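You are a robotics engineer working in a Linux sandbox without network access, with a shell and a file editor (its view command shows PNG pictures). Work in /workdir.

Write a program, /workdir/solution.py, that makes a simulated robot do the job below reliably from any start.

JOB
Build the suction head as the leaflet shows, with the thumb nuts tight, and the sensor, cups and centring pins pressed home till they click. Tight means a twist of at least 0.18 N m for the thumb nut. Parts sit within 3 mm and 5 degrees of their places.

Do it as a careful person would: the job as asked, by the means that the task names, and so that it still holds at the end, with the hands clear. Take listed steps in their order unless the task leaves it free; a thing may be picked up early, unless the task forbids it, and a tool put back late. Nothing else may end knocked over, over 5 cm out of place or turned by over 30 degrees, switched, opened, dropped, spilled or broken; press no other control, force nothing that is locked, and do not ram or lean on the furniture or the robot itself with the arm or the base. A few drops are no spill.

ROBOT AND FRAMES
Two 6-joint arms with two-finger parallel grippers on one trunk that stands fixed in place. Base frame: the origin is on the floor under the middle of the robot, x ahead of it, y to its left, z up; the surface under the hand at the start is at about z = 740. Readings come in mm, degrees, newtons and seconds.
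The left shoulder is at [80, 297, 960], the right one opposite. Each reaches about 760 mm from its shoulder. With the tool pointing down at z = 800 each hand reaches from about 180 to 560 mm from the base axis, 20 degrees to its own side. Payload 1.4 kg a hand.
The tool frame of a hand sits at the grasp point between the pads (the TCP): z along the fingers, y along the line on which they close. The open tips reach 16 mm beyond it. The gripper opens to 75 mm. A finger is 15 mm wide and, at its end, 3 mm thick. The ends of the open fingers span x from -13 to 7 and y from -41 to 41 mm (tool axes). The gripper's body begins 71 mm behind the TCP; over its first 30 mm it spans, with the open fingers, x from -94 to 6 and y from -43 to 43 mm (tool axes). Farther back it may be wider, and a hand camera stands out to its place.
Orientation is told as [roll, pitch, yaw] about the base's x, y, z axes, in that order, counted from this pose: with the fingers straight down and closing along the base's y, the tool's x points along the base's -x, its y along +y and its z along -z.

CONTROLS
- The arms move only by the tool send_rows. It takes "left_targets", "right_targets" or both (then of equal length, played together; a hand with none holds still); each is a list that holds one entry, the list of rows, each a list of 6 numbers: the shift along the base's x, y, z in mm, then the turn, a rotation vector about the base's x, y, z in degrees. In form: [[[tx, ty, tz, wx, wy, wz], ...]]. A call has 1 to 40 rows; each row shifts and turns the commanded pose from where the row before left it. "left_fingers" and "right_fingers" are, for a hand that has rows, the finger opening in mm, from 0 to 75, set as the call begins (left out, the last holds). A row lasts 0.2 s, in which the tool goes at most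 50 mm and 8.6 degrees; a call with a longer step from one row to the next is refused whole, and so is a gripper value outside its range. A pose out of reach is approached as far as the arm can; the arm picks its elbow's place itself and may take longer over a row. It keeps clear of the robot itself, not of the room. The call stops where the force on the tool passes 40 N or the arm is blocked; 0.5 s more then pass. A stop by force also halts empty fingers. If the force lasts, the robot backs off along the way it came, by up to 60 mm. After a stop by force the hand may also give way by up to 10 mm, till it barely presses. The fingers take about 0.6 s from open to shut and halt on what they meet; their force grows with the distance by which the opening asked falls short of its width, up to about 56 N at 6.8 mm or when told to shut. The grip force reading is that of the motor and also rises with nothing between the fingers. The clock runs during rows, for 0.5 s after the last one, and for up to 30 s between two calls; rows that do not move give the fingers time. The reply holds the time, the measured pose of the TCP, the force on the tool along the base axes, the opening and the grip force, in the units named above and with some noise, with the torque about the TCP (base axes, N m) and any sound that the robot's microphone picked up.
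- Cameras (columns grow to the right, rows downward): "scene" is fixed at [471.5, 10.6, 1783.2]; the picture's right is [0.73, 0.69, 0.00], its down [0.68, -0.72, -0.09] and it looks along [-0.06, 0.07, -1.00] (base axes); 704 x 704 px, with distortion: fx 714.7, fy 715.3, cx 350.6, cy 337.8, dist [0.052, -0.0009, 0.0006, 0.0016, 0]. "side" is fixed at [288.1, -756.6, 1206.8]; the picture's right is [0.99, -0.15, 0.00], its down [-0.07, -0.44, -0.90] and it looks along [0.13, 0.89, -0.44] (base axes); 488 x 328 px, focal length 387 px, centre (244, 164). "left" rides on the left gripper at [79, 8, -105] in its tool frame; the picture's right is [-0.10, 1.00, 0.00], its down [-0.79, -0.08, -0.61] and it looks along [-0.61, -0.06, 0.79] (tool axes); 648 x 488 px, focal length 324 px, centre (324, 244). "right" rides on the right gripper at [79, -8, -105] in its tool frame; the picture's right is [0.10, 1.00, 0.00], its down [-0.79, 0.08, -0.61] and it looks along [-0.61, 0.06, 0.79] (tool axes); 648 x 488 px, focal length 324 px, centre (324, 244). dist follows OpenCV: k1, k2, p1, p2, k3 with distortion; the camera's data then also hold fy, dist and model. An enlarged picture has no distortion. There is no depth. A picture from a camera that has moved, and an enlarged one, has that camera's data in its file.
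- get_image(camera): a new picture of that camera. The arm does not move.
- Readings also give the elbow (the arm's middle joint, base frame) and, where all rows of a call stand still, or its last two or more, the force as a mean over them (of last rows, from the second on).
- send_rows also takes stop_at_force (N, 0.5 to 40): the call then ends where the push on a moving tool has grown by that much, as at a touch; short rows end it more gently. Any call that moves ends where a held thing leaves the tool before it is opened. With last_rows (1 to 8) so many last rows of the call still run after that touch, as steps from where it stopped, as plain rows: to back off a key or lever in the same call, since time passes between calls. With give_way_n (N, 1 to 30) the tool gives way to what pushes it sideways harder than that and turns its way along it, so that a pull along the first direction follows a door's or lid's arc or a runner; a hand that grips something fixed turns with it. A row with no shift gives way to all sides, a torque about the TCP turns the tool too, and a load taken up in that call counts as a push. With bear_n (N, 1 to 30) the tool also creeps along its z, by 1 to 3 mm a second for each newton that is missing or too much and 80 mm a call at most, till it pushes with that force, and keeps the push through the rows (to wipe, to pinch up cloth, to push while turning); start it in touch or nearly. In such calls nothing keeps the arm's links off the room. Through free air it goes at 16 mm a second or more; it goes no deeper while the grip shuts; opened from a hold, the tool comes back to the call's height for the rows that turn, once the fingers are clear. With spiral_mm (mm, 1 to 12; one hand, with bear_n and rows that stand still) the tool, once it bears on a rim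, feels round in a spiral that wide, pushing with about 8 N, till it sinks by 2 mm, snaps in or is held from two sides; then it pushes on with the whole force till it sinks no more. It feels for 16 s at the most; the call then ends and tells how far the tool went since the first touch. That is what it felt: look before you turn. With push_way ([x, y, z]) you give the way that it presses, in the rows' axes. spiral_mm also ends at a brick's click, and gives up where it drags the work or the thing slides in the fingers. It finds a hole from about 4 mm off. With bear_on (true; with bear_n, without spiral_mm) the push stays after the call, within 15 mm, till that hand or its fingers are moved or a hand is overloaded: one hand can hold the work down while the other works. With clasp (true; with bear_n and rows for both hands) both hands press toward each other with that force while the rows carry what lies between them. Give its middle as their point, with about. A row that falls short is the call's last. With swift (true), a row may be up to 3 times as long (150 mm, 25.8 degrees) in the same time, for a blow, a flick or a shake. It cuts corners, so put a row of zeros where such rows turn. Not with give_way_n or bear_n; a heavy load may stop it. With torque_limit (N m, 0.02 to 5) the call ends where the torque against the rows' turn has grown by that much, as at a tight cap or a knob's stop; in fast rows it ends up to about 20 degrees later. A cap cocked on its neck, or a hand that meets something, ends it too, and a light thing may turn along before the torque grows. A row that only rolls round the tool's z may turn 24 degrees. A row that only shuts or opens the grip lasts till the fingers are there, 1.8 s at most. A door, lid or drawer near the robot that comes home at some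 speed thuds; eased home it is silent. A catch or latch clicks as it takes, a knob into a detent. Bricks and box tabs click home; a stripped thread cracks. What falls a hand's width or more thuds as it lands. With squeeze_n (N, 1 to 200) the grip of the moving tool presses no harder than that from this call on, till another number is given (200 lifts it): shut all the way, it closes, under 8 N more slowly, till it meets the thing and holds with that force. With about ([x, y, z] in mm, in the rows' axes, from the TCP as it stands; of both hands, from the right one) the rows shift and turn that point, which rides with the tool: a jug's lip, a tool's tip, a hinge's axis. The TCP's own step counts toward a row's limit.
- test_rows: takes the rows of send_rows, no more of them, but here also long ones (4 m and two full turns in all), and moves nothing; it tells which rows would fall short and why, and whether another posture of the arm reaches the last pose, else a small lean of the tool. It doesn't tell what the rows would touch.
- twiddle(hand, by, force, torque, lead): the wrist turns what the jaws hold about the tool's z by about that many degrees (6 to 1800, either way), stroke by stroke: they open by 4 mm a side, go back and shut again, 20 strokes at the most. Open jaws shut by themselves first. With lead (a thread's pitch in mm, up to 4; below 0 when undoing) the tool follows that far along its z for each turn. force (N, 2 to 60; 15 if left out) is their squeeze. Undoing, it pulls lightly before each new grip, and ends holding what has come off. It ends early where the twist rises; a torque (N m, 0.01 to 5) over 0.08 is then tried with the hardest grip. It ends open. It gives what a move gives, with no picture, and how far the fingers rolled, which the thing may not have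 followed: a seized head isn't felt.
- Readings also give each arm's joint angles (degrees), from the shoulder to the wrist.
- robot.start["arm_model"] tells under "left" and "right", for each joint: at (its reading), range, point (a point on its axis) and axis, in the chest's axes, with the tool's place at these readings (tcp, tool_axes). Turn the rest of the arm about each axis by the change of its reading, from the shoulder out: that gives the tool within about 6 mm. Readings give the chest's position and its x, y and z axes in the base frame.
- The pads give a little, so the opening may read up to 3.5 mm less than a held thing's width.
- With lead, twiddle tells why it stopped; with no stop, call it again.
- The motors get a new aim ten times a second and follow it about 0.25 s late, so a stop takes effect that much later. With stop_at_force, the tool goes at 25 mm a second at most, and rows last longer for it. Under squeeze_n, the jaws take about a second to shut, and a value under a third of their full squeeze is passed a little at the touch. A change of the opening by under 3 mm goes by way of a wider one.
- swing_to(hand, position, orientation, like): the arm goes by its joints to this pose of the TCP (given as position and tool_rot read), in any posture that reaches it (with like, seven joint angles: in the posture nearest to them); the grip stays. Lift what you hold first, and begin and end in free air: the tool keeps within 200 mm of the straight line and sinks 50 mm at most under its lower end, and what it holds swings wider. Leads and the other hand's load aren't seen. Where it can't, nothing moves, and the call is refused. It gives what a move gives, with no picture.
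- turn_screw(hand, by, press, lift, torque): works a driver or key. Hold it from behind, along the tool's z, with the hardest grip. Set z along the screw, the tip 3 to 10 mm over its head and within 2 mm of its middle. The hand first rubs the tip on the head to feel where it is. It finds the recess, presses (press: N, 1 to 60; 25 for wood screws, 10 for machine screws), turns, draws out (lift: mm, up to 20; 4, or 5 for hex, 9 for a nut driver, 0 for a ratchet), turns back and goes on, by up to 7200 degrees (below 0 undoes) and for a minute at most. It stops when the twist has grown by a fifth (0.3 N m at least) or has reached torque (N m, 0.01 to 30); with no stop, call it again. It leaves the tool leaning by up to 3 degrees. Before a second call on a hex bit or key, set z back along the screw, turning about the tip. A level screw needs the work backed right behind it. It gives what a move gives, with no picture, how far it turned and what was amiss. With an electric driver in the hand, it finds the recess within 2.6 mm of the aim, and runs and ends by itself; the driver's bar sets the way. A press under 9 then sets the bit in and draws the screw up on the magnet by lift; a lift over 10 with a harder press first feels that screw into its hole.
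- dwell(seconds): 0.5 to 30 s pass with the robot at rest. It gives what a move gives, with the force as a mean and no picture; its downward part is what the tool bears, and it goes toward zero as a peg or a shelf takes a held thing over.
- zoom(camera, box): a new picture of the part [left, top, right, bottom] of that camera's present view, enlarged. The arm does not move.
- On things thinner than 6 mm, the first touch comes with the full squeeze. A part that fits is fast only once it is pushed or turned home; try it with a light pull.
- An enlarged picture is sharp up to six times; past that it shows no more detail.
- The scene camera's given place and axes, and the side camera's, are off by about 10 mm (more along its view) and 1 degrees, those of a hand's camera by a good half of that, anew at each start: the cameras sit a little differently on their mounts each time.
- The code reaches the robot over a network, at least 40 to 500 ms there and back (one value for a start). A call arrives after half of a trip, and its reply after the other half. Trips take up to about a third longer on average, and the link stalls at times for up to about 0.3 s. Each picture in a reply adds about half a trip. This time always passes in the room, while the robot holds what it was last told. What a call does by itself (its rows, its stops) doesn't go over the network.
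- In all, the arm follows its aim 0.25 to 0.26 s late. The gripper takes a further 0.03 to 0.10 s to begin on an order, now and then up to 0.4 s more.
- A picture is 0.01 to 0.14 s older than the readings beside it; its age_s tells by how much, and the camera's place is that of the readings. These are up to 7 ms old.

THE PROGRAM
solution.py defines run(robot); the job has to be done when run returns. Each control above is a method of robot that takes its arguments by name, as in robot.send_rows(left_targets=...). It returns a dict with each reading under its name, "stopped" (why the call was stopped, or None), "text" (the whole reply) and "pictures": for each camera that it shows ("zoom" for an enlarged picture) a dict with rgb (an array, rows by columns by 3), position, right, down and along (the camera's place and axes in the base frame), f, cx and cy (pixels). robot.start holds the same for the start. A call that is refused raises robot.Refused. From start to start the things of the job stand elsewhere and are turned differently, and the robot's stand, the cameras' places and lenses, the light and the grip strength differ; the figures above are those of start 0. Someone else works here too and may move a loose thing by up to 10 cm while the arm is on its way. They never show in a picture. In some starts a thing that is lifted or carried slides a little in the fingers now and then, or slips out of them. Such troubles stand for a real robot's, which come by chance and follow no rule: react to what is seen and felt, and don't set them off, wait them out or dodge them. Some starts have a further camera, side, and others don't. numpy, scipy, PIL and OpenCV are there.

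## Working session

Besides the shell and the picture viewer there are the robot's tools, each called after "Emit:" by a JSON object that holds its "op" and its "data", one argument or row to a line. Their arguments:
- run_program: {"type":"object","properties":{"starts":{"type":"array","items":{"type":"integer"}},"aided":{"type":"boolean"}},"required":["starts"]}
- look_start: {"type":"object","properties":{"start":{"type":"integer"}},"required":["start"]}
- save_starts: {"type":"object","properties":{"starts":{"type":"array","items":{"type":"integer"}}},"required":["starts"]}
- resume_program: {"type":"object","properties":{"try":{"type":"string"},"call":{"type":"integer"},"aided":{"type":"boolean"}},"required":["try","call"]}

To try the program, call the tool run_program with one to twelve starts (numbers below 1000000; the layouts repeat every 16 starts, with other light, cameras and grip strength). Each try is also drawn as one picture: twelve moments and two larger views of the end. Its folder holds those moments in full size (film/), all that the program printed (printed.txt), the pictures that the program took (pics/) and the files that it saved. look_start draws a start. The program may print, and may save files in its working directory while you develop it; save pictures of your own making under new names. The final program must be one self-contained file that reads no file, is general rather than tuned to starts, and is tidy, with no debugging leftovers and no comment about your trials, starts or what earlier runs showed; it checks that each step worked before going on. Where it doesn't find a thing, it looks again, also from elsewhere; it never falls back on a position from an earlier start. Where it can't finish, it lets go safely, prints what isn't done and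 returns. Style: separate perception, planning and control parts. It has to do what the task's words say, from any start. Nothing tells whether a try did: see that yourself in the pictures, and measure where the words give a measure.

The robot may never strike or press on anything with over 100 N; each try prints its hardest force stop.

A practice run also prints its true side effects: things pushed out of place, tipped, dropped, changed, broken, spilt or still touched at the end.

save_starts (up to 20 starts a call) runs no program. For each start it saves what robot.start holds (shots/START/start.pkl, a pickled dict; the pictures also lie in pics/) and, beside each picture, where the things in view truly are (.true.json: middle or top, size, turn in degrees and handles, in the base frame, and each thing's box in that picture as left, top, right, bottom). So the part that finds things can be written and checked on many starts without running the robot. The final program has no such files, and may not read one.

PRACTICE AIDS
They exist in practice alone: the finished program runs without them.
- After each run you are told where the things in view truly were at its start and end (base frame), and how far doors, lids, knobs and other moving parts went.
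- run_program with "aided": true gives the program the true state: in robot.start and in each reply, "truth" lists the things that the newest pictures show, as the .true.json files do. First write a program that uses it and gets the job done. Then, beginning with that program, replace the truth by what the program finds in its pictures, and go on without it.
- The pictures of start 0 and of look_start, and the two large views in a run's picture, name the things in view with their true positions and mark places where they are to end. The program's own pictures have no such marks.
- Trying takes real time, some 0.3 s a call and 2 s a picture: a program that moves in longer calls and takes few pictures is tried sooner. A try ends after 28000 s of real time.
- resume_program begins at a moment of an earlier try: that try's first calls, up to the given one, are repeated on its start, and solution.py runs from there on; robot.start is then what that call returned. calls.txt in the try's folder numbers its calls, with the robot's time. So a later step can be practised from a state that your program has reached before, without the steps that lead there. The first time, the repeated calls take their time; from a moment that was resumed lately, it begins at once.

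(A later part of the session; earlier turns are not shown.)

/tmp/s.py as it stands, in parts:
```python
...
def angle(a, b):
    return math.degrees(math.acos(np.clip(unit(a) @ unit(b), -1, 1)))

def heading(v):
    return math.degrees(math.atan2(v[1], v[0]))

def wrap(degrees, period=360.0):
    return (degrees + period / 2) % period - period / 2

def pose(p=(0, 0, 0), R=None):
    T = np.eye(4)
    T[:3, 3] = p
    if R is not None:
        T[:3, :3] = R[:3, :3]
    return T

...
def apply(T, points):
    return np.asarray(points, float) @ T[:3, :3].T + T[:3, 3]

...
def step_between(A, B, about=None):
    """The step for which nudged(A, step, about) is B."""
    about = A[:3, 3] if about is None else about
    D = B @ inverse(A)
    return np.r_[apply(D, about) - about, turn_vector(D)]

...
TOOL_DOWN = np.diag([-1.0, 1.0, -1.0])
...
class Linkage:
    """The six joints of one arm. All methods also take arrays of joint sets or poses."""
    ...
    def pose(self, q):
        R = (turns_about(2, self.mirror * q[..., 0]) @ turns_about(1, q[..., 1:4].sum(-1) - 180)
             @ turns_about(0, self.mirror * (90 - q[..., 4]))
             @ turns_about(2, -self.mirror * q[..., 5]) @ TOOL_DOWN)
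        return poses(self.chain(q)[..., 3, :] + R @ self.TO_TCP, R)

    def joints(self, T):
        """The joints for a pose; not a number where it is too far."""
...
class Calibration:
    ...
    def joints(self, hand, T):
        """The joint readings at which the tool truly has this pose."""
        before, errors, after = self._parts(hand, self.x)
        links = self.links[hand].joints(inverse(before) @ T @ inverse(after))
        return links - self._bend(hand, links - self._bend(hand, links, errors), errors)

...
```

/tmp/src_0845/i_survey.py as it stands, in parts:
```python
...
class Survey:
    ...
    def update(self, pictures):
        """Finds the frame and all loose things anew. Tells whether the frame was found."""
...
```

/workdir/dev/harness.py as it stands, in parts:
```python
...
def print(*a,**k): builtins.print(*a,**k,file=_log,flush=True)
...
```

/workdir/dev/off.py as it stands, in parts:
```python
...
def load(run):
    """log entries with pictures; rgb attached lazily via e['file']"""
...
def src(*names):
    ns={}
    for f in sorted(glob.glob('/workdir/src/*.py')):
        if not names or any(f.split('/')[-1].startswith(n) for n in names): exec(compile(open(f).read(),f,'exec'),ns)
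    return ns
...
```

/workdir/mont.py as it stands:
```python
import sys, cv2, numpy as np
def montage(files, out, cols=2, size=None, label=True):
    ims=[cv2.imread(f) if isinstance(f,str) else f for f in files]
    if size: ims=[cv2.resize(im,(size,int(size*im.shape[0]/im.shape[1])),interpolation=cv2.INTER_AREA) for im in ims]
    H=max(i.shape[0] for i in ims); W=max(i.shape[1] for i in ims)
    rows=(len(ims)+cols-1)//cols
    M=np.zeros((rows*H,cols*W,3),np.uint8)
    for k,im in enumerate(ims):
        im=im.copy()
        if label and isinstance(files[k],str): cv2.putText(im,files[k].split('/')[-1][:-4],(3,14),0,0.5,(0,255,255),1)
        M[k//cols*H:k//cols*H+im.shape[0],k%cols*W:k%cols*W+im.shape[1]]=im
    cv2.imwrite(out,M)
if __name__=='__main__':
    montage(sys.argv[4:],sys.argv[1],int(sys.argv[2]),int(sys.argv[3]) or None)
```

```bash
cd /workdir; cat src/a_head.py src/m_control.py
```

```text
"""Builds the suction head of the leaflet with two arms.

The parts of this file, in order: geometry, the shapes of the things, perception, the model of
the arms, planning, control, and the job itself. Lengths are in mm and angles in degrees.
Poses are 4 x 4 matrices.
"""
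import contextlib
import functools
import itertools
import math

import cv2
import numpy as np
from scipy.optimize import linear_sum_assignment
from scipy.spatial import ConvexHull
from scipy.spatial.transform import Rotation

# ======================================================================================
# Control: moving one arm
# ======================================================================================

STILL = [0.0] * 6
FULL_SQUEEZE = 200


class Trouble(Exception):
    """A step did not work. The job takes stock and tries again."""


class Blocked(Trouble):
    """The arm was stopped by what it met."""


class Lost(Trouble):
    """A part has left the fingers."""


class Arm:
    """Drives one arm by its joints.

    Friction keeps each joint short of its aim by a lag, so the aim is led ahead by that much.
    Where a joint then stops is partly chance, and once at rest it takes a larger lead to break it
    loose. The joints are springs, so the arm pushes by aiming beyond what it touches.
    """

    LAG = np.array([0.23, 0.7, 0.48, 0.42, 0.32, 0.37])
    SCATTER = np.array([0.09, 0.15, 0.25, 0.28, 0.13, 0.13])
    BREAKAWAY = np.array([0.5, 1.2, 1.1, 1.2, 0.7, 0.7])
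    STIFFNESS = np.array([80.0, 80, 80, 10, 10, 10])

    def __init__(self, planner, hand):
        self.planner, self.world, self.body, self.hand = planner, planner.world, planner.world.body, hand
        self.calibration, self.links = self.world.calibration, self.world.calibration.links[hand]
        self.eye = Eye(self.world, hand)
        self.aim, self.leads = self.q, np.array([-self.LAG, self.LAG])
        self.shut, self.held_width, self.sounds = False, None, ""

    @property
    def q(self):
        return self.body.joints(self.hand)

    @property
    def tool(self):
        return self.world.carrier_pose(self.hand)

    @property
    def opening(self):
        return self.body.opening(self.hand)

    def joints(self, tools):
        """The joints for a pose or an array of poses."""
        q = self.calibration.joints(self.hand, tools)
        if self.links.slack(q).min() < 0:
            self.planner.avoid(self.hand, tools.reshape(-1, 4, 4)[self.links.slack(q).argmin()])
            raise Trouble("a pose is out of reach")
        return q

    def act(self, control, **arguments):
        """Makes a call that may move this arm."""
        before = self.q
        reply = self.body.call(control, **arguments)
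        self.calibration.arm_moved(self.hand, np.abs(self.q - before).max())
        self.sounds += str(reply.get("heard") or "")
        return reply

    def send(self, rows, opening=None, **options):
        options[self.hand + "_targets"] = [[[float(v) for v in row] for row in rows]]
        if opening is not None:
            options[self.hand + "_fingers"] = float(np.clip(opening, 0, WIDE_OPEN))
        stopped = self.act("send_rows", **options)["stopped"]
        lost = self.held_width and self.opening < self.held_width - 4
        if lost or stopped:
            self.aim = self.q
            self.relax()
        if lost:
            self.held_width = None
            raise Lost("the part has left the fingers")
        if stopped:
            raise Blocked(stopped)

    def grip(self, squeeze=FULL_SQUEEZE):
        """Shuts the fingers. Gives their opening."""
        self.shut = True
        self.send([STILL], 0, squeeze_n=squeeze)
        return self.opening

    def release(self, opening):
        self.shut, self.held_width = False, None
        self.send([STILL], opening)

    def rows_to(self, aims, pace):
        """Rows that lead the aim through these joint sets, at most `pace` mm a row."""
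        marks = np.vstack([self.aim, aims])
        T = self.links.pose(marks)
        steps = np.array([step_between(a, b) for a, b in zip(T, T[1:])])
        lengths = np.maximum(np.linalg.norm(steps[:, :3], axis=1) / pace,
                             np.linalg.norm(steps[:, 3:], axis=1) / (pace / 5.5))
        along = np.r_[0, np.cumsum(lengths + 1e-9)]
        count = int(along[-1]) + 1
        weights = np.r_[0.5, np.ones(count - 1), 0.5, 0.2] if count > 1 else np.array([0.7, 0.3])
        at = np.r_[0, np.cumsum(weights)] / weights.sum() * along[-1]
        T = self.links.pose(np.array([np.interp(at, along, column) for column in marks.T]).T)
        return [step_between(a, b) for a, b in zip(T, T[1:])]

    def play(self, rows, aim, free, opening=None, **options):
        """Sends rows that end at this aim. Tells whether they ran; in free air they have to."""
        try:
            for first in range(0, len(rows), 40):
                self.send(rows[first:first + 40], opening, **options)
        except Blocked:
            if free:
                raise
            return False
        self.aim = aim
        return True

    def follow(self, path, pace=44.0, opening=None, free=True, **options):
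        """Moves through joint sets that lie close together. In free air, it checks that it arrives."""
        lead, last, aims = self.aim - self.neutral(self.q), self.q, []
        for q, neutral in zip(path, self.neutral(path)):
            lead = np.clip(lead + 8 * (q - last), *self.leads)
            aims.append(self.links.within_range(neutral + lead))
            last = q
        ran = self.play(self.rows_to(np.array(aims), pace) + [STILL], aims[-1], free, opening, **options)
        print('   go', ((self.q - last) * 100).round(), (lead * 100).round(), step_between(self.links.pose(last), self.links.pose(self.q))[:3])  # DEV
        if free and np.abs(self.q - last).max() > 1.3:
            print('  resync', ((self.q - last) * 100).round())  # DEV
            off = step_between(*self.links.pose(np.array([self.q, last])))
            self.relax()
            if np.linalg.norm(off[:3]) > 13 or np.linalg.norm(off[3:]) > 3.5:
                self.planner.avoid(self.hand, self.calibration.tool(self.hand, last))
                raise Blocked("the arm fell short")
        elif free:
            led = np.array([lead <= self.leads[0], lead >= self.leads[1]])
            self.leads = np.clip(self.leads + 0.12 * led * np.clip(last - self.q, -0.5, 0.5),
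                                 [-1.7 * self.LAG, 0.4 * self.LAG], [-0.4 * self.LAG, 1.7 * self.LAG])
        return ran

    def travel(self, q, opening=None):
        """Goes to a joint set over all things. The fingers keep their opening till they are clear."""
        up, onward = self.planner.path(self.hand, self.q, q, {self.opening, opening or self.opening})
        if opening and abs(opening - self.opening) > 3 and len(up) > 1:
            self.follow(up)
            up = up[:0]
        self.follow(np.vstack([up, onward]), opening=opening)
        self.relax()

    def move(self, q, pace=20.0, **options):
        """Goes straight to a joint set."""
        return self.follow(self.planner.line(self.hand, self.q, q), pace, **options)

    def rise(self, height, pace=20.0):
        self.move(self.planner.above(self.hand, self.q, height), pace)

    def set_aim(self, *aims):
        """Gives the joints these aims one after the other, with a row each if they are near."""
        marks, aims = [self.aim], self.links.within_range(aims)
        for aim in aims:
            marks += list(np.linspace(marks[-1], aim, int(np.abs(aim - marks[-1]).max() / 2.5) + 2)[1:])
        T = self.links.pose(np.array(marks))
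        return self.play([step_between(a, b) for a, b in zip(T, T[1:])] + [STILL], aims[-1], free=False)

    def relax(self):
        """Sets the aim to where the arm is. That ends any push, and any error that rows have piled up."""
        q, readings = self.q, self.body.readings
        with contextlib.suppress(self.body.robot.Refused):
            self.act("swing_to", hand=self.hand, position=readings[self.hand + "_position"],
                     orientation=readings[self.hand + "_tool_rot"])
            self.aim = q

    def levers(self, point, q=None):
        """How far a point of the tool moves, and the tool turns, for a degree of each joint."""
        q = self.q if q is None else q
        tools = self.calibration.tool(self.hand, q[..., None, :] + np.vstack([np.zeros(6), np.eye(6) / 100]))
        places = tools[..., :3, :3] @ point + tools[..., :3, 3]
        spins = tools[..., 1:, :3, :3] @ tools[..., :1, :3, :3].swapaxes(-1, -2)
        steps = [places[..., 1:, :] - places[..., :1, :], np.degrees(spins[..., (2, 0, 1), (1, 2, 0)])]
        return 100 * np.concatenate(steps, -1).swapaxes(-1, -2)

    def spring(self, point, force, torque=(0, 0, 0), q=None):
        """By how much the joints give way to a force at a point of the tool, and a torque."""
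        work = np.r_[np.array(force) / 1000, np.radians(torque)] @ self.levers(point, q)
        return np.degrees(np.degrees(work) / self.STIFFNESS)

    def neutral(self, q):
        """The aim with which the arm just bears its load at these joints."""
        load = self.world.load(self.hand)
        if load is None:
            return q
        return q + self.spring(apply(load.local, load.kind.shape.middle), load.kind.weight * Z, q=q)

    def bearing(self, point, force, torque=(0, 0, 0), q=None):
        """The aim with which a point of the tool bears on something like this."""
        lead = self.spring(point, force, torque)
        return self.neutral(self.q if q is None else q) + lead + np.clip(2 * lead, *self.leads)

    def ease(self):
        """Stops pushing."""
        self.set_aim(self.neutral(self.q))

    def trim(self, points, goals, way, tolerance, tries):
        """Puts points of the tool on parallel lines. Gives how far off they stay.

        Each try moves those joints with which it is likely to end nearest, after a run-up.
        """
        across, bias = np.linalg.svd(way[None])[2][1:], np.zeros(6)
        for attempt in range(tries + 1):
            q, miss = self.q, ((goals - apply(self.tool, points)) @ across.T).ravel()
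            worst = np.linalg.norm(miss.reshape(-1, 2), axis=1).max()
            if worst < tolerance * (1 + 0.15 * attempt) or attempt == tries:
                return worst
            levers, plans = np.vstack([across @ self.levers(point)[:3] for point in points]), []
            for base, *wrist in list(itertools.product((0, 1), repeat=4))[1:]:
                used = levers * (base, 0, 0, *wrist)
                need = np.linalg.solve(used.T @ used + 0.04 * np.eye(6), used.T @ miss)
                plans.append((np.sum((miss - used @ need) ** 2) + 0.6 * np.sum((used * self.SCATTER) ** 2)
                              + 0.04 * need @ need + 10 * max(0.5 - self.links.slack(q + need), 0),
                              need.clip(-3, 3)))
            need = min(plans, key=lambda plan: plan[0])[1]
            side = np.sign(need)
            rest = self.neutral(q) + np.abs(side) * bias
            back = rest - side * (self.BREAKAWAY + 0.25) * (np.abs(need) + self.LAG < self.BREAKAWAY + 0.15)
            aim = rest + need + side * self.LAG
            self.set_aim(back, back, aim, aim)
            bias += 0.55 * np.abs(side) * np.clip(q + need - self.q, -0.7, 0.7)
            print('   trim', miss.round(2), (need * 100).round(), ((self.q - q) * 100).round())  # DEV

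    def dip(self, point, depth):
        """Lowers a point of the tool by the shoulder alone, or raises it; no other joint slips then."""
        degrees = depth / -self.levers(point)[2, 1]
        lead, rest = self.leads[int(degrees > 0), 1], self.neutral(self.q)
        self.set_aim(*[rest + np.eye(6)[1] * (lead + share * degrees) for share in (0, 0.5, 0.85, 1)])
```

```bash
cd /workdir; cat > dev/t_tight.py <<'E'
import sys,re,glob,numpy as np
fin=[];non=[]
for f in sorted(sum([glob.glob('/workdir/runs/%s_start*/log.txt'%r) for r in sys.argv[1:]],[])):
    L=open(f).read().split('\n'); grp=[]; lean=None
    for l in L+['']:
        if l.startswith('SCREW'): lean=int(l.split()[-1])
        if l.startswith(' tighten'):
            m=re.match(r' tighten (\S+) \[(.*?)\] \[(.*?)\]',l); grp.append((float(m[1]),np.array(m[2].split(),float),eval('['+m[3]+']')))
        elif grp:
            ok=len(grp)>1 and grp[-1][0]<2 and grp[-2][0]<2
            (fin if ok else non).append((round(grp[-1][2][2],2),lean,f.split('/')[-2][-3:],[g[0] for g in grp],[g[2][2] for g in grp],grp[-1][1][3:].tolist())); grp=[]
fin.sort(); non.sort()
print(len(fin),np.percentile([f[0] for f in fin],[0,5,25,50,75,100]))
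for f in fin[:14]: print(f)
print('not borne',len(non))
for f in non[:4]+non[-8:]: print(f)
E
python3 dev/t_tight.py 023 024
```

```text
94 [0.13   0.2225 0.32   0.37   0.41   0.5   ]
(0.13, 40, '139', [1.81, 1.25], [0.05, 0.13], [1.0, 20.0, 23.0])
(0.14, 30, '113', [2.31, 1.71, 1.36], [0.05, 0.08, 0.14], [5.0, 8.0, 25.0])
(0.18, 40, '138', [1.17, 0.49], [0.12, 0.18], [-0.0, 11.0, 31.0])
(0.19, 30, '115', [1.4, 0.7], [0.31, 0.19], [-2.0, -8.0, -33.0])
(0.19, 40, '135', [0.83, 0.83], [0.21, 0.19], [3.0, -18.0, -27.0])
(0.24, 30, '133', [2.95, 1.55, 0.9], [0.0, 0.2, 0.24], [2.0, 9.0, 30.0])
(0.26, 40, '126', [0.61, 0.37], [0.27, 0.26], [0.0, -13.0, -32.0])
(0.26, 40, '142', [0.51, 0.27], [0.22, 0.26], [-1.0, -15.0, -33.0])
(0.27, 30, '116', [1.2, 0.56], [0.29, 0.27], [-1.0, -6.0, -35.0])
(0.28, 10, '115', [1.25, 0.95], [0.34, 0.28], [2.0, 4.0, 37.0])
(0.28, 10, '120', [2.97, 3.15, 2.09, 1.32, 0.57], [0.03, -0.04, 0.06, 0.26, 0.28], [3.0, 4.0, 40.0])
(0.28, 30, '134', [2.25, 1.56, 1.31], [0.14, 0.19, 0.28], [3.0, 12.0, 26.0])
(0.29, 30, '114', [1.36, 0.85], [0.27, 0.29], [1.0, -8.0, -31.0])
(0.29, 30, '134', [1.3, 1.3], [0.28, 0.29], [5.0, -11.0, -25.0])
not borne 25
(0.03, 10, '140', [3.99, 4.05, 4.1, 4.04, 3.81, 3.99], [0.08, 0.03, 0.04, 0.05, 0.02, 0.03], [7.0, 1.0, 5.0])
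(0.04, 0, '132', [3.62, 3.52, 3.31, 3.51, 3.72, 3.51], [0.03, 0.06, 0.06, 0.04, 0.03, 0.04], [0.0, -2.0, -13.0])
(0.04, 0, '136', [2.32, 2.61, 2.41, 2.41, 3.01, 3.12], [0.27, 0.17, 0.25, 0.22, 0.13, 0.04], [4.0, -2.0, -17.0])
(0.04, 0, '143', [3.41, 2.91, 3.21, 3.31, 3.41, 3.2], [0.06, 0.07, 0.06, 0.07, 0.07, 0.04], [2.0, 2.0, 16.0])
(0.12, 10, '119', [2.81, 2.31, 2.23, 2.33, 2.45, 2.58], [0.12, 0.06, 0.08, 0.05, 0.11, 0.12], [4.0, 7.0, 21.0])
(0.25, 10, '114', [3.09, 3.69, 4.01, 2.64, 2.29, 2.25], [0.17, 0.07, -0.01, 0.23, 0.29, 0.25], [2.0, 1.0, 24.0])
(0.3, 0, '136', [3.51, 3.81, 3.01, 2.61, 2.11, 1.71], [0.14, 0.01, 0.13, 0.25, 0.27, 0.3], [4.0, 3.0, 29.0])
(0.31, 0, '113', [3.11, 3.52, 3.72, 3.51, 2.41, 1.61], [0.13, 0.03, -0.02, 0.02, 0.19, 0.31], [3.0, 4.0, 30.0])
(0.32, 10, '136', [2.07, 2.61, 2.79, 3.75, 3.79, 2.04], [0.32, 0.3, 0.19, 0.08, 0.15, 0.32], [3.0, 3.0, 26.0])
(0.34, 10, '119', [3.23, 2.81, 2.64, 2.44, 2.2, 2.42], [0.16, 0.22, 0.21, 0.24, 0.28, 0.34], [5.0, 1.0, -23.0])
(0.37, 10, '128', [3.48, 2.21, 2.0, 1.81], [0.15, 0.33, 0.32, 0.37], [3.0, 3.0, -26.0])
(0.38, 10, '119', [3.83, 3.23, 2.8, 2.42, 2.02, 2.0], [0.1, 0.21, 0.21, 0.27, 0.3, 0.38], [1.0, -0.0, -27.0])
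```

```bash
cd /workdir; cat src/f_arm.py; cat dev/off.py; python3 - <<'E'
import pickle
L=pickle.load(open('/workdir/runs/024_start139/log.pkl','rb'))
print(L[500]['r'].keys(), L[500]['kw'].keys())
E
grep -n -B12 -A3 "tighten 1.81" runs/024_start139/log.txt | cut -c1-170 | head -50
```

```text
# ======================================================================================
# The model of the arms: their linkage, and how far they truly are from where they read
# ======================================================================================

HANDS = ("left", "right")
TOOL_DOWN = np.diag([-1.0, 1.0, -1.0])


def turns_about(axis, degrees):
    """Rotation matrices about base axis 0, 1 or 2, for an array of angles."""
    c, s = np.cos(np.radians(degrees)), np.sin(np.radians(degrees))
    R = np.zeros(np.shape(c) + (3, 3))
    i, j = (axis + 1) % 3, (axis + 2) % 3
    R[..., axis, axis], R[..., i, i], R[..., j, j], R[..., i, j], R[..., j, i] = 1, c, c, -s, s
    return R


def poses(p, R):
    """Poses from arrays of places and rotations."""
    T = np.zeros(np.broadcast_shapes(np.shape(p)[:-1], np.shape(R)[:-2]) + (4, 4))
    T[..., :3, :3], T[..., :3, 3], T[..., 3, 3] = R, p, 1
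    return T


class Linkage:
    """The six joints of one arm. All methods also take arrays of joint sets or poses."""

    LOW = np.array([-148.0, -88, 24, -88, 2, -118])
    HIGH = np.array([173.0, 118, 175, 88, 178, 118])
    OFFSET, UPPER, FORE, BEND, NECK = 20.0, 264.0, 252.25, 13.76, 73.9
    TO_TCP = np.array([44.0, 0, 166.3])

    def __init__(self, hand):
        self.mirror = 1 if hand == "right" else -1
        self.shoulder = np.array([60.0, -300 * self.mirror, 960])

    def chain(self, q):
        """The places of the shoulder, the elbow and the two wrist joints."""
        swing = np.radians(self.mirror * q[..., :1])
        out = np.cos(swing) * X + np.sin(swing) * Y
        pitches = np.radians(np.cumsum(q[..., 1:4], -1) - (0, self.BEND, 0))[..., None]
        links = (np.sin(pitches) * out[..., None, :] + np.cos(pitches) * Z) \
            * np.array([[self.UPPER], [self.FORE], [self.NECK]])
        first = (self.shoulder + self.OFFSET * out)[..., None, :]
        return np.cumsum(np.concatenate([first, links], -2), -2)

    def pose(self, q):
        R = (turns_about(2, self.mirror * q[..., 0]) @ turns_about(1, q[..., 1:4].sum(-1) - 180)
             @ turns_about(0, self.mirror * (90 - q[..., 4]))
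             @ turns_about(2, -self.mirror * q[..., 5]) @ TOOL_DOWN)
        return poses(self.chain(q)[..., 3, :] + R @ self.TO_TCP, R)

    def joints(self, T):
        """The joints for a pose; not a number where it is too far."""
        wrist = T[..., :3, 3] - T[..., :3, :3] @ self.TO_TCP - self.shoulder
        swing = np.degrees(np.arctan2(wrist[..., 1], wrist[..., 0]))
        M = turns_about(2, -swing) @ T[..., :3, :3] @ TOOL_DOWN
        pitch = np.arctan2(M[..., 0, 2], M[..., 2, 2]) + math.pi
        out = np.hypot(wrist[..., 0], wrist[..., 1]) - self.OFFSET - self.NECK * np.sin(pitch)
        up = wrist[..., 2] - self.NECK * np.cos(pitch)
        cosine = (out ** 2 + up ** 2 - self.UPPER ** 2 - self.FORE ** 2) / (2 * self.UPPER * self.FORE)
        elbow = np.arccos(np.where(np.abs(cosine) < 1, cosine, np.nan))
        lift = np.arctan2(out, up) - np.arctan2(self.FORE * np.sin(elbow),
                                                self.UPPER + self.FORE * np.cos(elbow))
        yaw = np.arcsin(np.clip(M[..., 1, 2], -1, 1))
        roll = np.arctan2(M[..., 1, 0], M[..., 1, 1])
        q = np.degrees(np.stack([self.mirror * np.radians(swing), lift, elbow, pitch - lift - elbow,
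                                 self.mirror * yaw, -self.mirror * roll], -1))
        return q + (0, 0, self.BEND, -self.BEND, 90, 0)

    def within_range(self, q):
        return np.clip(q, self.LOW + 0.2, self.HIGH - 0.2)

    def slack(self, q):
        """How many degrees the joints are inside their ranges."""
        return np.nan_to_num(np.minimum(q - self.LOW, self.HIGH - q).min(-1), nan=-90)


class Calibration:
    """A Kalman filter over the errors of both arms and the place of the frame.

    For each arm it holds the joints' offsets and sag, the error of the hand camera's mount and a
    remainder that is forgotten as the arm moves on. It learns from every sight of the frame.
    """

    BASE, FRAME_PLACE = slice(0, 6), slice(6, 9)
    JOINTS, TOOL, MOUNT, REST = slice(0, 9), slice(9, 15), slice(15, 21), slice(21, 27)
    REST_SPREAD = np.array([0.8, 0.8, 0.8, 0.2, 0.2, 0.2])
    PIVOT = np.array([450.0, 0, 740])

    def __init__(self):
        self.links = {hand: Linkage(hand) for hand in HANDS}
        self.frame_at_first = np.eye(4)
        per_arm = np.r_[[2.5] * 6, [1.0] * 3, [1.0] * 3, [0.3] * 3, [5.0] * 3, [0.4] * 3,
                        self.REST_SPREAD]
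        spread = np.r_[20, 20, 8, 0.3, 0.3, 1.2, [0.01] * 3, per_arm, per_arm]
        self.x, self.P = np.zeros(len(spread)), np.diag(spread ** 2)
        self.own = {hand: 9 + 27 * k + np.arange(27) for k, hand in enumerate(HANDS)}

    def _parts(self, hand, x):
        own = x[self.own[hand]]
        before = nudged(np.eye(4), x[self.BASE], self.PIVOT)
        after = nudged(np.eye(4), own[self.TOOL] + own[self.REST])
        return before, own[self.JOINTS], after

    def _bend(self, hand, q, errors):
        """How far the links stand from the joints' readings."""
        chain = self.links[hand].chain(q)
        out = np.linalg.norm((chain - chain[..., 3:, :])[..., :2], axis=-1)
        pitch = np.radians(q[..., 1:4].sum(-1))
        loads = np.stack([out[..., 0] / 400 - 1, out[..., 1] / 250 - 1, np.sin(pitch)], -1)
        return errors[:6] + (loads * errors[6:]) @ np.eye(6)[1:4]

    def tool(self, hand, q, x=None):
        """The true pose of the tool at these joint readings."""
        before, errors, after = self._parts(hand, self.x if x is None else x)
        return before @ self.links[hand].pose(q + self._bend(hand, q, errors)) @ after

    def joints(self, hand, T):
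        """The joint readings at which the tool truly has this pose."""
        before, errors, after = self._parts(hand, self.x)
        links = self.links[hand].joints(inverse(before) @ T @ inverse(after))
        return links - self._bend(hand, links - self._bend(hand, links, errors), errors)

    def mount(self, hand, x=None):
        """The pose of the hand camera in the tool frame."""
        s = self.links[hand].mirror
        right, along = unit([0.0972 * s, 0.9953, 0]), unit([-0.6096, 0.0595 * s, 0.7905])
        down = unit(np.cross(along, right))
        nominal = pose([79.3, -7.75 * s, -104.6], np.c_[np.cross(down, along), down, along])
        return nudged(nominal, (self.x if x is None else x)[self.own[hand]][self.MOUNT])

    def camera(self, hand, q, x=None):
        return self.tool(hand, q, x) @ self.mount(hand, x)

    def frame(self, x=None):
        dx, dy, yaw = (self.x if x is None else x)[self.FRAME_PLACE]
        return nudged(self.frame_at_first, np.array([dx, dy, 0, 0, 0, yaw]))

    def _slopes(self, seen, about):
        """How the pose seen(x) changes with the state, as steps about a point."""
        T = seen(self.x)
        return np.array([step_between(T, seen(self.x + 1e-3 * d), about) / 1e-3
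                         for d in np.eye(len(self.x))]).T

    def expect(self, seen, about):
        """The covariance of the pose seen(x), which is one as a camera sees it."""
        H = self._slopes(seen, about)
        return H @ self.P @ H.T

    def learn(self, seen, sighting, floor):
        """Takes in a sighting of the pose seen(x); floor is the covariance it can't get under."""
        noise = np.linalg.inv(sighting.information + 1e-6 * np.eye(6)) + floor
        before = self.x.copy()
        for _ in range(2):
            H = self._slopes(seen, sighting.about)
            back = step_between(sighting.T, seen(self.x), sighting.about)
            gain = self.P @ H.T @ np.linalg.inv(H @ self.P @ H.T + noise)
            self.x = before + gain @ (H @ (self.x - before) - back)
        self.P -= gain @ H @ self.P
        self.P = (self.P + self.P.T) / 2

    def arm_moved(self, hand, degrees):
        keep = 0.9 * math.exp(-degrees / 60)
        rest = self.own[hand][self.REST]
        self.x[rest] *= keep
        self.P[rest] *= keep
        self.P[:, rest] *= keep
        self.P[rest, rest] += (1 - keep ** 2) * self.REST_SPREAD ** 2

    def frame_disturbed(self, shift, yaw):
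        at = np.arange(len(self.x))[self.FRAME_PLACE]
        self.P[at, at] += np.array([shift, shift, yaw]) ** 2

    def frame_seen_at(self, T, first):
        """Takes the frame's pose from the fixed camera. The first one defines the world's axes."""
        if first or np.abs(step_between(self.frame(), T)).max() > 1.0:
            at = np.arange(len(self.x))[self.FRAME_PLACE]
            self.frame_at_first, self.x[at], self.P[at], self.P[:, at] = T, 0, 0, 0
            self.frame_disturbed(*((0.01, 0.01) if first else (0.7, 0.3)))
"""offline helpers"""
import sys, glob, pickle, json, cv2, numpy as np
sys.path.insert(0,'/workdir'); sys.path.insert(0,'/workdir/dev')
from mont import montage
def load(run):
    """log entries with pictures; rgb attached lazily via e['file']"""
    L=pickle.load(open(f'/workdir/runs/{run}/log.pkl','rb'))
    files=sorted(f for f in glob.glob(f'/workdir/runs/{run}/pics/*.png') if not f.split('/')[-1].startswith('000_')); files.sort(key=lambda f:int(f.split('/')[-1].split('_')[0]))
    P=[e for e in L if e['pics']]
    assert len(P)==len(files),(len(P),len(files))
    for e,f in zip(P,files):
        e['file']=f; e['cam']=e['kw']['camera']; e['pic']=list(e['pics'].values())[0]
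    return L,P
def rgb(e): return cv2.imread(e['file'])[:,:,::-1].copy()
def src(*names):
    ns={}
    for f in sorted(glob.glob('/workdir/src/*.py')):
        if not names or any(f.split('/')[-1].startswith(n) for n in names): exec(compile(open(f).read(),f,'exec'),ns)
    return ns
def draw(G,view,things,T,screens=(),img=None,col=(0,255,255),s=1):
    if img is None: img=cv2.resize(view.rgb[:,:,::-1],None,fx=s,fy=s,interpolation=cv2.INTER_CUBIC).copy()
    for k,(shape,at) in enumerate(things):
        others=[(sh,T@a) for j,(sh,a) in enumerate(things) if j!=k]
        _,px,_=G['visible_edges'](view,shape,T@at,others+list(screens),4)
        for u,v in px: img[int(round((v+.5)*s-.5)),int(round((u+.5)*s-.5))]=col
    return img
dict_keys(['stopped', 'time_s', 'left_position', 'left_tool_rot', 'left_wrist_force', 'left_ft_torque', 'left_opening', 'left_grip_force', 'left_joint angles', 'left_elbow', 'right_position', 'right_tool_rot', 'right_wrist_force', 'right_ft_torque', 'right_opening', 'right_grip_force', 'right_joint angles', 'right_elbow', "right joints allow a turn about the tool's z of", 'chest position', 'chest axes']) dict_keys(['right_targets'])
649-  frame 0.74 1453 tool [-0.1 -0.   0.5 -0.  -0.1  0. ] place [ 0.9 -1.2 -0. ]
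650-  sight thumb nut 0.79 271 [-0.  -0.2  0.4 -0.  -0.3  0. ] along -0.5 sd [0.4 0.2 0.1 0.3 0.3 0.5]
651-  pic 582 done
652-  inspect True [[-0.01, -0.16, 0.65]] tilt 0.3
653-  #584 send_rows t=1446.7 stopped in row 5 (right hand): the torque grew by the amount asked; the commanded pose is now the measured one
654-   go [ -934.  -832.  1745. -1961. -4641. -6461.] [ 20.  88. -67.  56.  35.  35.] [ 1.8 -4.3 -1.3]
655- stroke 22 False [ 0. -0.  0. -0. -1. -1.] 0.65  1447.8
656-   go [ -4.  -5.  19. -19.  -2.   5.] [-23.  88. -67.  56. -54. -45.] [ 0.  -0.3 -0.3]
657-  frame 0.73 1439 tool [ 0.   0.   0.3 -0.  -0.  -0. ] place [ 0.8 -1.3 -0. ]
658-  sight thumb nut 0.79 271 [-0.  -0.2  0.1 -0.1 -0.3 -0. ] along -0.4 sd [0.4 0.2 0.1 0.3 0.3 0.5]
659-  pic 591 done
660-  inspect True [[-0.01, -0.17, 0.68]] tilt 0.3
661: tighten 1.81 [-7.  1. -2.  4. 18. 18.] [0.0, -0.47, 0.05] 
662- tighten 1.25 [-8. -0.  0.  1. 20. 23.] [0.0, -0.56, 0.13] 
663-   go [ -1.  -1.  48. -47.  -0.  -1.] [-15. -80. -69.  58.  25. -13.] [-0.2 -0.2 -2. ]
664-  frame 0.71 1557 tool [ 0.   0.  -0.3 -0.   0.1  0. ] place [ 0.8 -1.3 -0. ]
--
771-   go [ -4.  -5.  17. -14. -14. -77.] [-10.  73. -57.  49. -52.  45.] [-0.7 -0.2 -0.3]
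772- stroke 199 True [-1.  8. -7.  6. -4. 12.] 0.83  1801.5
773-   go [ 13.  18. -24.  -9.   6.  -1.] [ 16.  73. -57.  49.  39. -33.] [ 0.6  1.4 -0.4]
774-   go [ -0. -23.  38. -10.  -6. -43.] [  7. -63.  33.  50. -35.  45.] [-1.2 -0.5  0.2]
775- stroke 200 True [ 1. -4. -0.  6. -3.  9.] 0.14  1822.5
776-   go [ 11.  -9.  10. -11.  28.   6.] [ 16.  71. -54.  50.  39. -33.] [0.1 0.1 0.4]
777-  frame 0.78 1135 tool [-0.  -0.  -0.1  0.1  0.1 -0. ] place [-0.3  0.  -0. ]
778-  sight thumb nut 0.83 319 [-0.   0.1  0.2  0.3  0.   0. ] along -0.4 sd [0.3 0.3 0.4 0.3 0.3 0.5]
779-  pic 716 done
780-  inspect True [[-0.01, 0.06, 0.23]] tilt 0.3
781- tighten 2.87 [-5. -0. -0.  4. -3. 20.] [-0.08, -0.18, 0.26] 
782- tighten 2.29 [-7. -0.  0.  4. -2. 24.] [0.03, -0.24, 0.3] 
783: tighten 1.81 [-7.  1. -1.  5. -1. 29.] [0.06, -0.41, 0.4] 
784- tighten 1.51 [-7. -0.  0.  3. -1. 32.] [0.01, -0.28, 0.39] 
785-   go [ -0. -21.  47. -16.  -0.  -2.] [-19. -81. -55.  51.  -0. -20.] [-0.9 -0.6 -0.4]
786-  frame 0.79 1411 tool [-0.4  0.9 -0.3  0.1  0.   0.2] place [ 0.  -0.7 -0.1]
```

```bash
cd /workdir/dev; cat > t_tight2.py <<'E'
from off import *
np.set_printoptions(suppress=True,linewidth=200,precision=2)
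G=src('a','b','c','f'); globals().update({k:v for k,v in G.items() if k[0]!='_' and k!='load'})
K=np.array([80.,80,80,10,10,10]); FR=np.radians([0.23,0.7,0.48,0.42,0.32,0.37])*K
def jac(links,q,point):
    T=links.pose(q+np.vstack([np.zeros(6),np.eye(6)/100])); p=apply(T[0],point)
    return np.array([step_between(T[0],t,p) for t in T[1:]]).T*100*np.array([180/np.pi/1000]*3+[1]*3)[:,None]
def q_of(links,r,h):
    T=pose(r[h+'_position'],Rotation.from_euler('xyz',r[h+'_tool_rot'],degrees=True).as_matrix()@TOOL_DOWN); return links.joints(T),T
out=[]
for run in sorted(f.split('/')[-1] for r in sys.argv[1:] for f in glob.glob('/workdir/runs/%s_start*'%r)):
    L=pickle.load(open(f'/workdir/runs/{run}/log.pkl','rb'))
    for i,e in enumerate(L):
        if e['name']=='send_rows' and e['kw'].get('squeeze_n')==200 and L[i-1]['name']=='zoom' and L[i-1].get('note',{}).get('tag')=='done':
            h='left' if 'left_targets' in e['kw'] else 'right'; links=Linkage(h); j=i+1
            while not any(k.endswith('fingers') for k in L[j]['kw']): j+=1
            if not 23<e['r'][h+'_opening']<26.5 and not 21<e['r'][h+'_opening']<28: continue
            rows=[]
            for a,b in zip(L[i:j-2],L[i+1:j-1]):
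                q0,T0=q_of(links,a['r'],h); q,T=q_of(links,b['r'],h); dq=q-q0
                W=-np.r_[b['r'][h+'_wrist_force'],b['r'][h+'_ft_torque']]
                tau=jac(links,q,np.zeros(3)).T@W; J=jac(links,q,np.array([-1,0,9.])); d=np.linalg.solve(J,np.r_[0,0,0,0,0,-1.])
                moved=np.abs(dq)>0.04; f=FR*np.sign(dq)*moved
                rows.append((round(wrap(heading(T0[:3,1])-heading(T[:3,1])),2),round(tau@d,2),round((tau-f)@d,2),round(np.abs(FR*d*~moved).sum(),2),dq,tau,d))
            if rows: out.append((rows[-1][2],run[-3:],e['n'],round(angle(T[:3,2],-Z)),rows))
out.sort(key=lambda o:o[0])
for o in out:
    if len(o[4])>1 and o[4][-1][0]<2 and o[4][-2][0]<2 and (o[0]<0.3 or o[3]>25): print(o[1:4],[tuple(map(float,r[:4])) for r in o[4][-2:]],'dq',o[4][-1][4],'tau',o[4][-1][5],'d',o[4][-1][6])
print(len(out),np.percentile([o[0] for o in out if o[4][-1][0]<2],[0,5,25,50,75,100]))
print('free:',[(o[3],float(r[1]),float(r[2])) for o in out for r in o[4] if r[0]>3.3][:40])
E
python3 t_tight2.py 023 024 | cut -c1-260
```

```text
('126', 593, 39) [(0.6, 0.28, 0.11, 1.46), (0.37, 0.23, -1.42, 0.02)] dq [-0.02 -0.05  0.11 -0.14 -0.17 -0.44] tau [ 1.32  0.5  -0.36 -0.41 -0.3  -0.34] d [-0.07 -0.63  1.25 -1.33 -0.34 -1.24]
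('123', 1042, 37) [(0.99, 0.22, -1.34, 0.0), (0.51, 0.29, -1.27, 0.02)] dq [-0.03 -0.05  0.11 -0.32 -0.24 -0.57] tau [ 0.95  0.7   0.84  0.7   0.04 -0.54] d [-0.05 -0.59  1.18 -1.24 -0.33 -1.19]
('135', 471, 32) [(1.34, 0.31, -1.06, 0.0), (0.54, 0.3, -1.07, 0.02)] dq [-0.02 -0.07  0.17 -0.17  0.03  0.61] tau [-0.92  0.37 -0.03  0.03  0.27  0.46] d [ 0.03 -0.54  1.02 -1.1   0.14  1.19]
('135', 732, 41) [(0.83, 0.2, 0.06, 1.06), (0.84, 0.17, -1.05, 0.04)] dq [-0.02 -0.1   0.25 -0.38 -0.28 -0.96] tau [ 1.1   0.52  0.09  0.11 -0.24 -0.38] d [-0.11 -0.45  0.91 -1.02 -0.56 -1.11]
('139', 1002, 28) [(0.97, 0.31, -0.45, 0.46), (0.96, 0.31, -0.91, 0.01)] dq [-0.01 -0.08  0.14 -0.36 -0.25 -1.03] tau [ 1.31  0.14  0.    0.06 -0.03 -0.42] d [-0.03 -0.46  0.91 -0.9  -0.24 -1.1 ]
('113', 456, 31) [(1.69, 0.08, 1.02, 0.01), (1.34, 0.11, -0.67, 0.48)] dq [-0.03 -0.02  0.08 -0.4   0.09  1.52] tau [-0.87  0.4  -0.49 -0.47  0.25  0.23] d [ 0.03 -0.49  0.93 -1.03  0.17  1.17]
('119', 1074, 33) [(1.42, 0.23, 0.92, 0.08), (1.33, 0.31, -0.64, 0.0)] dq [-0.04 -0.05  0.13 -0.29 -0.34 -1.46] tau [ 0.89  1.1   1.22  0.9  -0.12 -0.51] d [-0.09 -0.33  0.67 -0.72 -0.47 -1.06]
('134', 488, 29) [(1.31, 0.28, 0.14, 1.18), (1.3, 0.3, -0.53, 0.51)] dq [-0.04 -0.04  0.08 -0.51 -0.24 -1.46] tau [ 1.07  0.45  0.79  0.86 -0.26 -0.49] d [-0.04 -0.51  1.   -0.98 -0.25 -1.12]
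('130', 589, 30) [(1.25, 0.31, -1.02, 0.0), (0.95, 0.39, -0.44, 0.51)] dq [ 0.01 -0.03  0.09 -0.5  -0.1  -1.07] tau [ 0.12  1.59  2.47  2.08  0.14 -0.8 ] d [-0.02 -0.52  0.99 -1.03 -0.14 -1.15]
('119', 1206, 9) [(1.26, 0.31, 0.83, 0.0), (0.88, 0.33, -0.28, 0.02)] dq [-0.05  0.05 -0.09 -0.03 -0.05  0.84] tau [-0.83 -0.38  0.15 -0.12  0.    0.54] d [ 0.02  0.27 -0.44  0.32  0.06  1.03]
('124', 703, 9) [(1.15, 0.36, 0.86, 0.0), (0.77, 0.35, -0.24, 0.01)] dq [-0.    0.05 -0.07 -0.07  0.05  0.78] tau [-0.65 -0.47 -0.11 -0.27 -0.01  0.51] d [ 0.02  0.26 -0.43  0.31  0.06  1.03]
('127', 527, 9) [(1.74, 0.32, 0.04, 0.26), (0.97, 0.33, -0.22, 0.02)] dq [ 0.03  0.09 -0.12 -0.02  0.03 -0.95] tau [ 0.52 -0.57 -0.73 -0.73  0.07 -0.39] d [ 0.    0.26 -0.35  0.24  0.02 -1.01]
('128', 669, 11) [(1.99, 0.28, 0.52, 0.28), (1.44, 0.41, -0.22, 0.03)] dq [-0.    0.14 -0.15 -0.    0.03 -1.47] tau [ 0.4  -0.25 -0.71 -0.69  0.11 -0.4 ] d [-0.    0.28 -0.42  0.33  0.01 -1.02]
('128', 558, 6) [(1.77, 0.32, -0.19, 0.0), (0.88, 0.36, -0.14, 0.0)] dq [-0.03  0.04 -0.05 -0.11 -0.02  0.86] tau [-0.74 -0.38 -0.27 -0.42  0.06  0.44] d [-0.01  0.22 -0.36  0.23 -0.02  1.  ]
('134', 856, 1) [(1.8, 0.3, 0.05, 0.17), (1.5, 0.32, -0.1, 0.0)] dq [ 0.01  0.08 -0.19 -0.08  0.01 -1.49] tau [ 1.11 -0.74 -0.26 -0.15 -0.15 -0.4 ] d [-0.01  0.17 -0.3   0.14 -0.01 -1.01]
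('139', 592, 39) [(1.83, 0.04, -1.19, 0.0), (1.26, 0.12, -0.05, 1.1)] dq [ 0.01  0.01 -0.03 -0.09  0.42  1.38] tau [-0.68  0.76  0.52  0.41  0.09  0.38] d [ 0.1  -0.46  0.93 -0.99  0.53  1.09]
('120', 655, 9) [(1.33, 0.26, 0.21, 0.55), (0.57, 0.28, -0.03, 0.29)] dq [ 0.05  0.04 -0.03 -0.11  0.05  0.63] tau [-0.5  -0.64 -0.35 -0.53 -0.07  0.46] d [ 0.    0.27 -0.44  0.32  0.04  1.01]
('115', 448, 9) [(1.25, 0.34, 0.04, 0.26), (0.95, 0.28, -0.02, 0.26)] dq [-0.05  0.04 -0.09 -0.1  -0.11  0.91] tau [-0.89 -0.44 -0.2  -0.47  0.07  0.44] d [-0.01  0.26 -0.38  0.28 -0.01  1.01]
('142', 812, 1) [(1.9, 0.33, 0.27, 0.29), (1.5, 0.32, -0.02, 0.0)] dq [ 0.01  0.04 -0.06 -0.18 -0.   -1.49] tau [ 0.85 -0.25 -0.26 -0.37 -0.11 -0.33] d [-0.01  0.14 -0.22  0.08 -0.01 -1.01]
('120', 759, 5) [(1.91, 0.29, 0.23, 0.27), (1.2, 0.33, 0.01, 0.01)] dq [-0.02  0.06 -0.06 -0.13 -0.1  -1.22] tau [ 0.64 -0.6  -0.45 -0.5   0.   -0.35] d [-0.04  0.13 -0.19  0.04 -0.09 -1.04]
('136', 726, 2) [(1.6, 0.32, 0.39, 0.12), (1.2, 0.36, 0.05, 0.0)] dq [-0.01  0.07 -0.11 -0.1   0.    1.19] tau [-0.91 -0.32 -0.26 -0.38  0.06  0.37] d [ 0.01  0.12 -0.19  0.04  0.01  1.01]
('140', 579, 4) [(1.62, 0.36, 0.3, 0.24), (1.41, 0.35, 0.06, 0.02)] dq [-0.02  0.07 -0.08 -0.13  0.02 -1.43] tau [ 0.7  -0.24  0.25 -0.01  0.08 -0.44] d [-0.04  0.12 -0.16  0.01 -0.06 -1.04]
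('134', 753, 4) [(1.41, 0.27, 0.37, 0.13), (1.11, 0.41, 0.08, 0.01)] dq [-0.    0.05 -0.08 -0.1  -0.04  1.11] tau [-0.55 -0.35  0.17  0.01 -0.07  0.5 ] d [ 0.03  0.13 -0.22  0.06  0.06  1.03]
('114', 802, 1) [(1.9, 0.31, 0.25, 0.32), (1.5, 0.32, 0.09, 0.15)] dq [ 0.01  0.02 -0.04 -0.19 -0.02 -1.49] tau [ 0.97 -0.35 -0.3  -0.48 -0.09 -0.34] d [ 0.    0.15 -0.26  0.1  -0.01 -1.  ]
('127', 743, 3) [(1.61, 0.37, 0.32, 0.21), (1.31, 0.38, 0.11, 0.01)] dq [-0.03  0.05 -0.08 -0.11 -0.06  1.28] tau [-0.74 -0.74 -0.65 -0.62  0.02  0.37] d [ 0.03  0.1  -0.15  0.    0.04  1.03]
('134', 639, 32) [(1.52, 0.18, 0.02, 1.0), (1.28, 0.29, 0.13, 0.99)] dq [ 0.01 -0.   -0.02 -0.26  0.35  1.39] tau [-0.54  1.47  1.38  0.92  0.11  0.52] d [ 0.07 -0.42  0.83 -0.91  0.35  1.12]
('123', 821, 39) [(1.18, 0.27, 0.13, 1.02), (0.51, 0.33, 0.16, 1.05)] dq [-0.03 -0.03  0.04 -0.1   0.1   0.56] tau [-0.85  1.19  1.42  0.98  0.14  0.5 ] d [ 0.1  -0.43  0.88 -0.97  0.53  1.09]
('121', 465, 42) [(0.53, 0.23, -0.69, 0.7), (0.23, 0.28, 0.17, 1.56)] dq [ 0.02 -0.   -0.03 -0.01  0.15  0.26] tau [-1.26 -0.3  -0.28  0.03  0.02  0.48] d [ 0.08 -0.61  1.24 -1.34  0.44  1.22]
('132', 722, 6) [(1.63, 0.36, 0.31, 0.3), (1.41, 0.37, 0.17, 0.15)] dq [ 0.04  0.04 -0.06 -0.18  0.06 -1.36] tau [ 0.38 -0.73 -0.81 -0.6   0.09 -0.33] d [ 0.05  0.14 -0.21  0.07  0.1  -0.95]
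('121', 569, 3) [(1.91, 0.39, 0.09, 0.0), (1.7, 0.38, 0.19, 0.11)] dq [ 0.03  0.01 -0.04 -0.19  0.21 -1.67] tau [ 1.   -0.71 -0.65 -0.5  -0.06 -0.37] d [ 0.    0.12 -0.18  0.04  0.04 -1.  ]
('117', 482, 33) [(1.18, 0.16, -1.12, 0.0), (0.69, 0.35, 0.21, 1.14)] dq [-0.04 -0.04  0.03 -0.26  0.01  0.78] tau [-0.2   1.4   1.85  1.49 -0.    0.74] d [ 0.05 -0.5   0.95 -1.07  0.23  1.19]
('138', 756, 1) [(1.4, 0.35, -0.01, 0.01), (1.2, 0.31, 0.25, 0.31)] dq [ 0.03 -0.    0.01 -0.18  0.11 -1.17] tau [ 1.12 -0.58 -0.26 -0.32 -0.19 -0.38] d [-0.02  0.15 -0.23  0.09 -0.01 -1.02]
('132', 469, 6) [(1.83, 0.34, 0.01, 0.02), (1.61, 0.34, 0.26, 0.28)] dq [ 0.05 -0.    0.01 -0.13  0.06 -1.55] tau [ 0.83 -0.51 -0.55 -0.44 -0.2  -0.31] d [ 0.06  0.13 -0.22  0.07  0.1  -0.94]
('128', 453, 15) [(1.57, 0.41, 0.32, 0.19), (1.37, 0.46, 0.27, 0.09)] dq [-0.02 -0.03  0.06 -0.27 -0.1   1.4 ] tau [-0.6   1.28  1.66  1.19 -0.1   0.67] d [-0.02 -0.09  0.15 -0.31 -0.08  1.01]
('132', 574, 13) [(1.9, 0.35, 0.24, 0.01), (1.91, 0.37, 0.27, 0.02)] dq [ 0.04 -0.01  0.01 -0.32  0.2  -1.87] tau [ 0.31 -0.7  -0.73 -0.46  0.13 -0.27] d [ 0.03  0.01 -0.02 -0.14  0.15 -0.97]
('113', 602, 1) [(1.8, 0.35, 0.01, 0.0), (1.2, 0.34, 0.28, 0.29)] dq [-0.02 -0.01  0.02 -0.22 -0.01  1.19] tau [-1.18 -0.52 -0.42 -0.44  0.12  0.37] d [ 0.02  0.14 -0.23  0.07  0.02  1.02]
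('114', 698, 11) [(1.5, 0.43, 0.45, 0.01), (1.3, 0.47, 0.28, 0.01)] dq [-0.01 -0.09  0.17 -0.32 -0.09  1.31] tau [-0.71  0.03 -0.2  -0.23  0.08  0.43] d [ 0.02 -0.05  0.09 -0.24  0.01  1.04]
('116', 527, 5) [(1.92, 0.39, 0.19, 0.17), (1.62, 0.33, 0.28, 0.31)] dq [ 0.01  0.01 -0.01 -0.29 -0.05 -1.6 ] tau [ 0.54  0.31  0.81  0.08  0.09 -0.45] d [ 0.05  0.15 -0.22  0.08  0.09 -0.95]
('140', 474, 11) [(1.91, 0.35, 0.16, 0.01), (1.61, 0.37, 0.28, 0.11)] dq [ 0.    0.01 -0.02 -0.29 -0.04  1.63] tau [-1.19 -0.79 -1.27 -0.9   0.12  0.23] d [ 0.03 -0.04  0.08 -0.24  0.04  1.05]
('135', 940, 9) [(1.56, 0.31, 0.27, 0.56), (1.06, 0.33, 0.29, 0.57)] dq [-0.03 -0.    0.01 -0.16 -0.04  1.04] tau [-0.81 -0.3   0.11 -0.16  0.08  0.5 ] d [ 0.02  0.27 -0.44  0.32  0.05  1.03]
('133', 491, 34) [(1.5, 0.17, -1.13, 0.0), (0.88, 0.24, 0.71, 0.51)] dq [ 0.01  0.02 -0.06 -0.15  0.19  1.02] tau [-0.59  0.55  0.53  0.56  0.11  0.51] d [ 0.05 -0.5   0.97 -1.09  0.24  1.19]
('116', 769, 30) [(1.22, 0.26, 0.11, 1.07), (0.56, 0.24, 1.3, 0.01)] dq [-0.    0.1  -0.18  0.04 -0.03 -0.64] tau [ 1.36  0.38 -0.84 -0.89 -0.28 -0.26] d [ 0.03 -0.48  0.89 -0.95  0.05 -1.11]
('115', 680, 30) [(1.4, 0.3, 1.32, 0.0), (0.7, 0.14, 1.32, 0.01)] dq [ 0.02  0.11 -0.22  0.05  0.01 -0.79] tau [ 1.5  -0.39 -1.77 -1.56 -0.38 -0.04] d [-0.02 -0.52  1.   -1.05 -0.13 -1.16]
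('114', 470, 30) [(1.35, 0.29, -1.27, 0.0), (0.85, 0.28, 1.52, 0.0)] dq [ 0.02  0.2  -0.41 -0.17 -0.07 -0.95] tau [ 1.3   0.1  -0.13 -0.07 -0.23 -0.35] d [-0.01 -0.62  1.2  -1.14 -0.12 -1.15]
('142', 570, 39) [(0.5, 0.24, 1.72, 0.0), (0.27, 0.25, 1.6, 0.12)] dq [-0.01  0.05 -0.08  0.02 -0.13 -0.32] tau [ 1.3   0.84  0.41  0.29 -0.3  -0.51] d [-0.07 -0.63  1.25 -1.35 -0.34 -1.25]
('130', 714, 32) [(0.84, 0.23, -1.19, 0.0), (0.4, 0.43, 1.7, 0.02)] dq [ 0.    0.08 -0.22  0.07  0.02  0.46] tau [ 0.42  1.43  1.7   1.4  -0.05  0.82] d [ 0.03 -0.56  1.08 -1.12  0.14  1.18]
('138', 545, 41) [(1.15, 0.12, -1.79, 0.0), (0.48, 0.17, 1.9, 0.01)] dq [-0.01  0.12 -0.2   0.08  0.05  0.61] tau [-0.97  0.59  0.24  0.2   0.37  0.4 ] d [ 0.02 -0.75  1.45 -1.56  0.15  1.33]
119 [-1.42 -0.72  0.1   0.31  0.38  1.9 ]
free: [(4, 0.05, -0.0), (4, 0.08, 0.18), (4, 0.04, -0.26), (4, 0.06, -0.12), (1, 0.05, 0.36), (3, 0.03, -0.03), (3, 0.03, -0.03), (3, 0.07, -0.25), (3, 0.08, 0.13), (6, 0.12, 0.07), (6, 0.04, 0.12), (6, 0.1, -0.18), (6, 0.05, 0.0), (6, 0.08, 0.26), (6, 0.09, -
```

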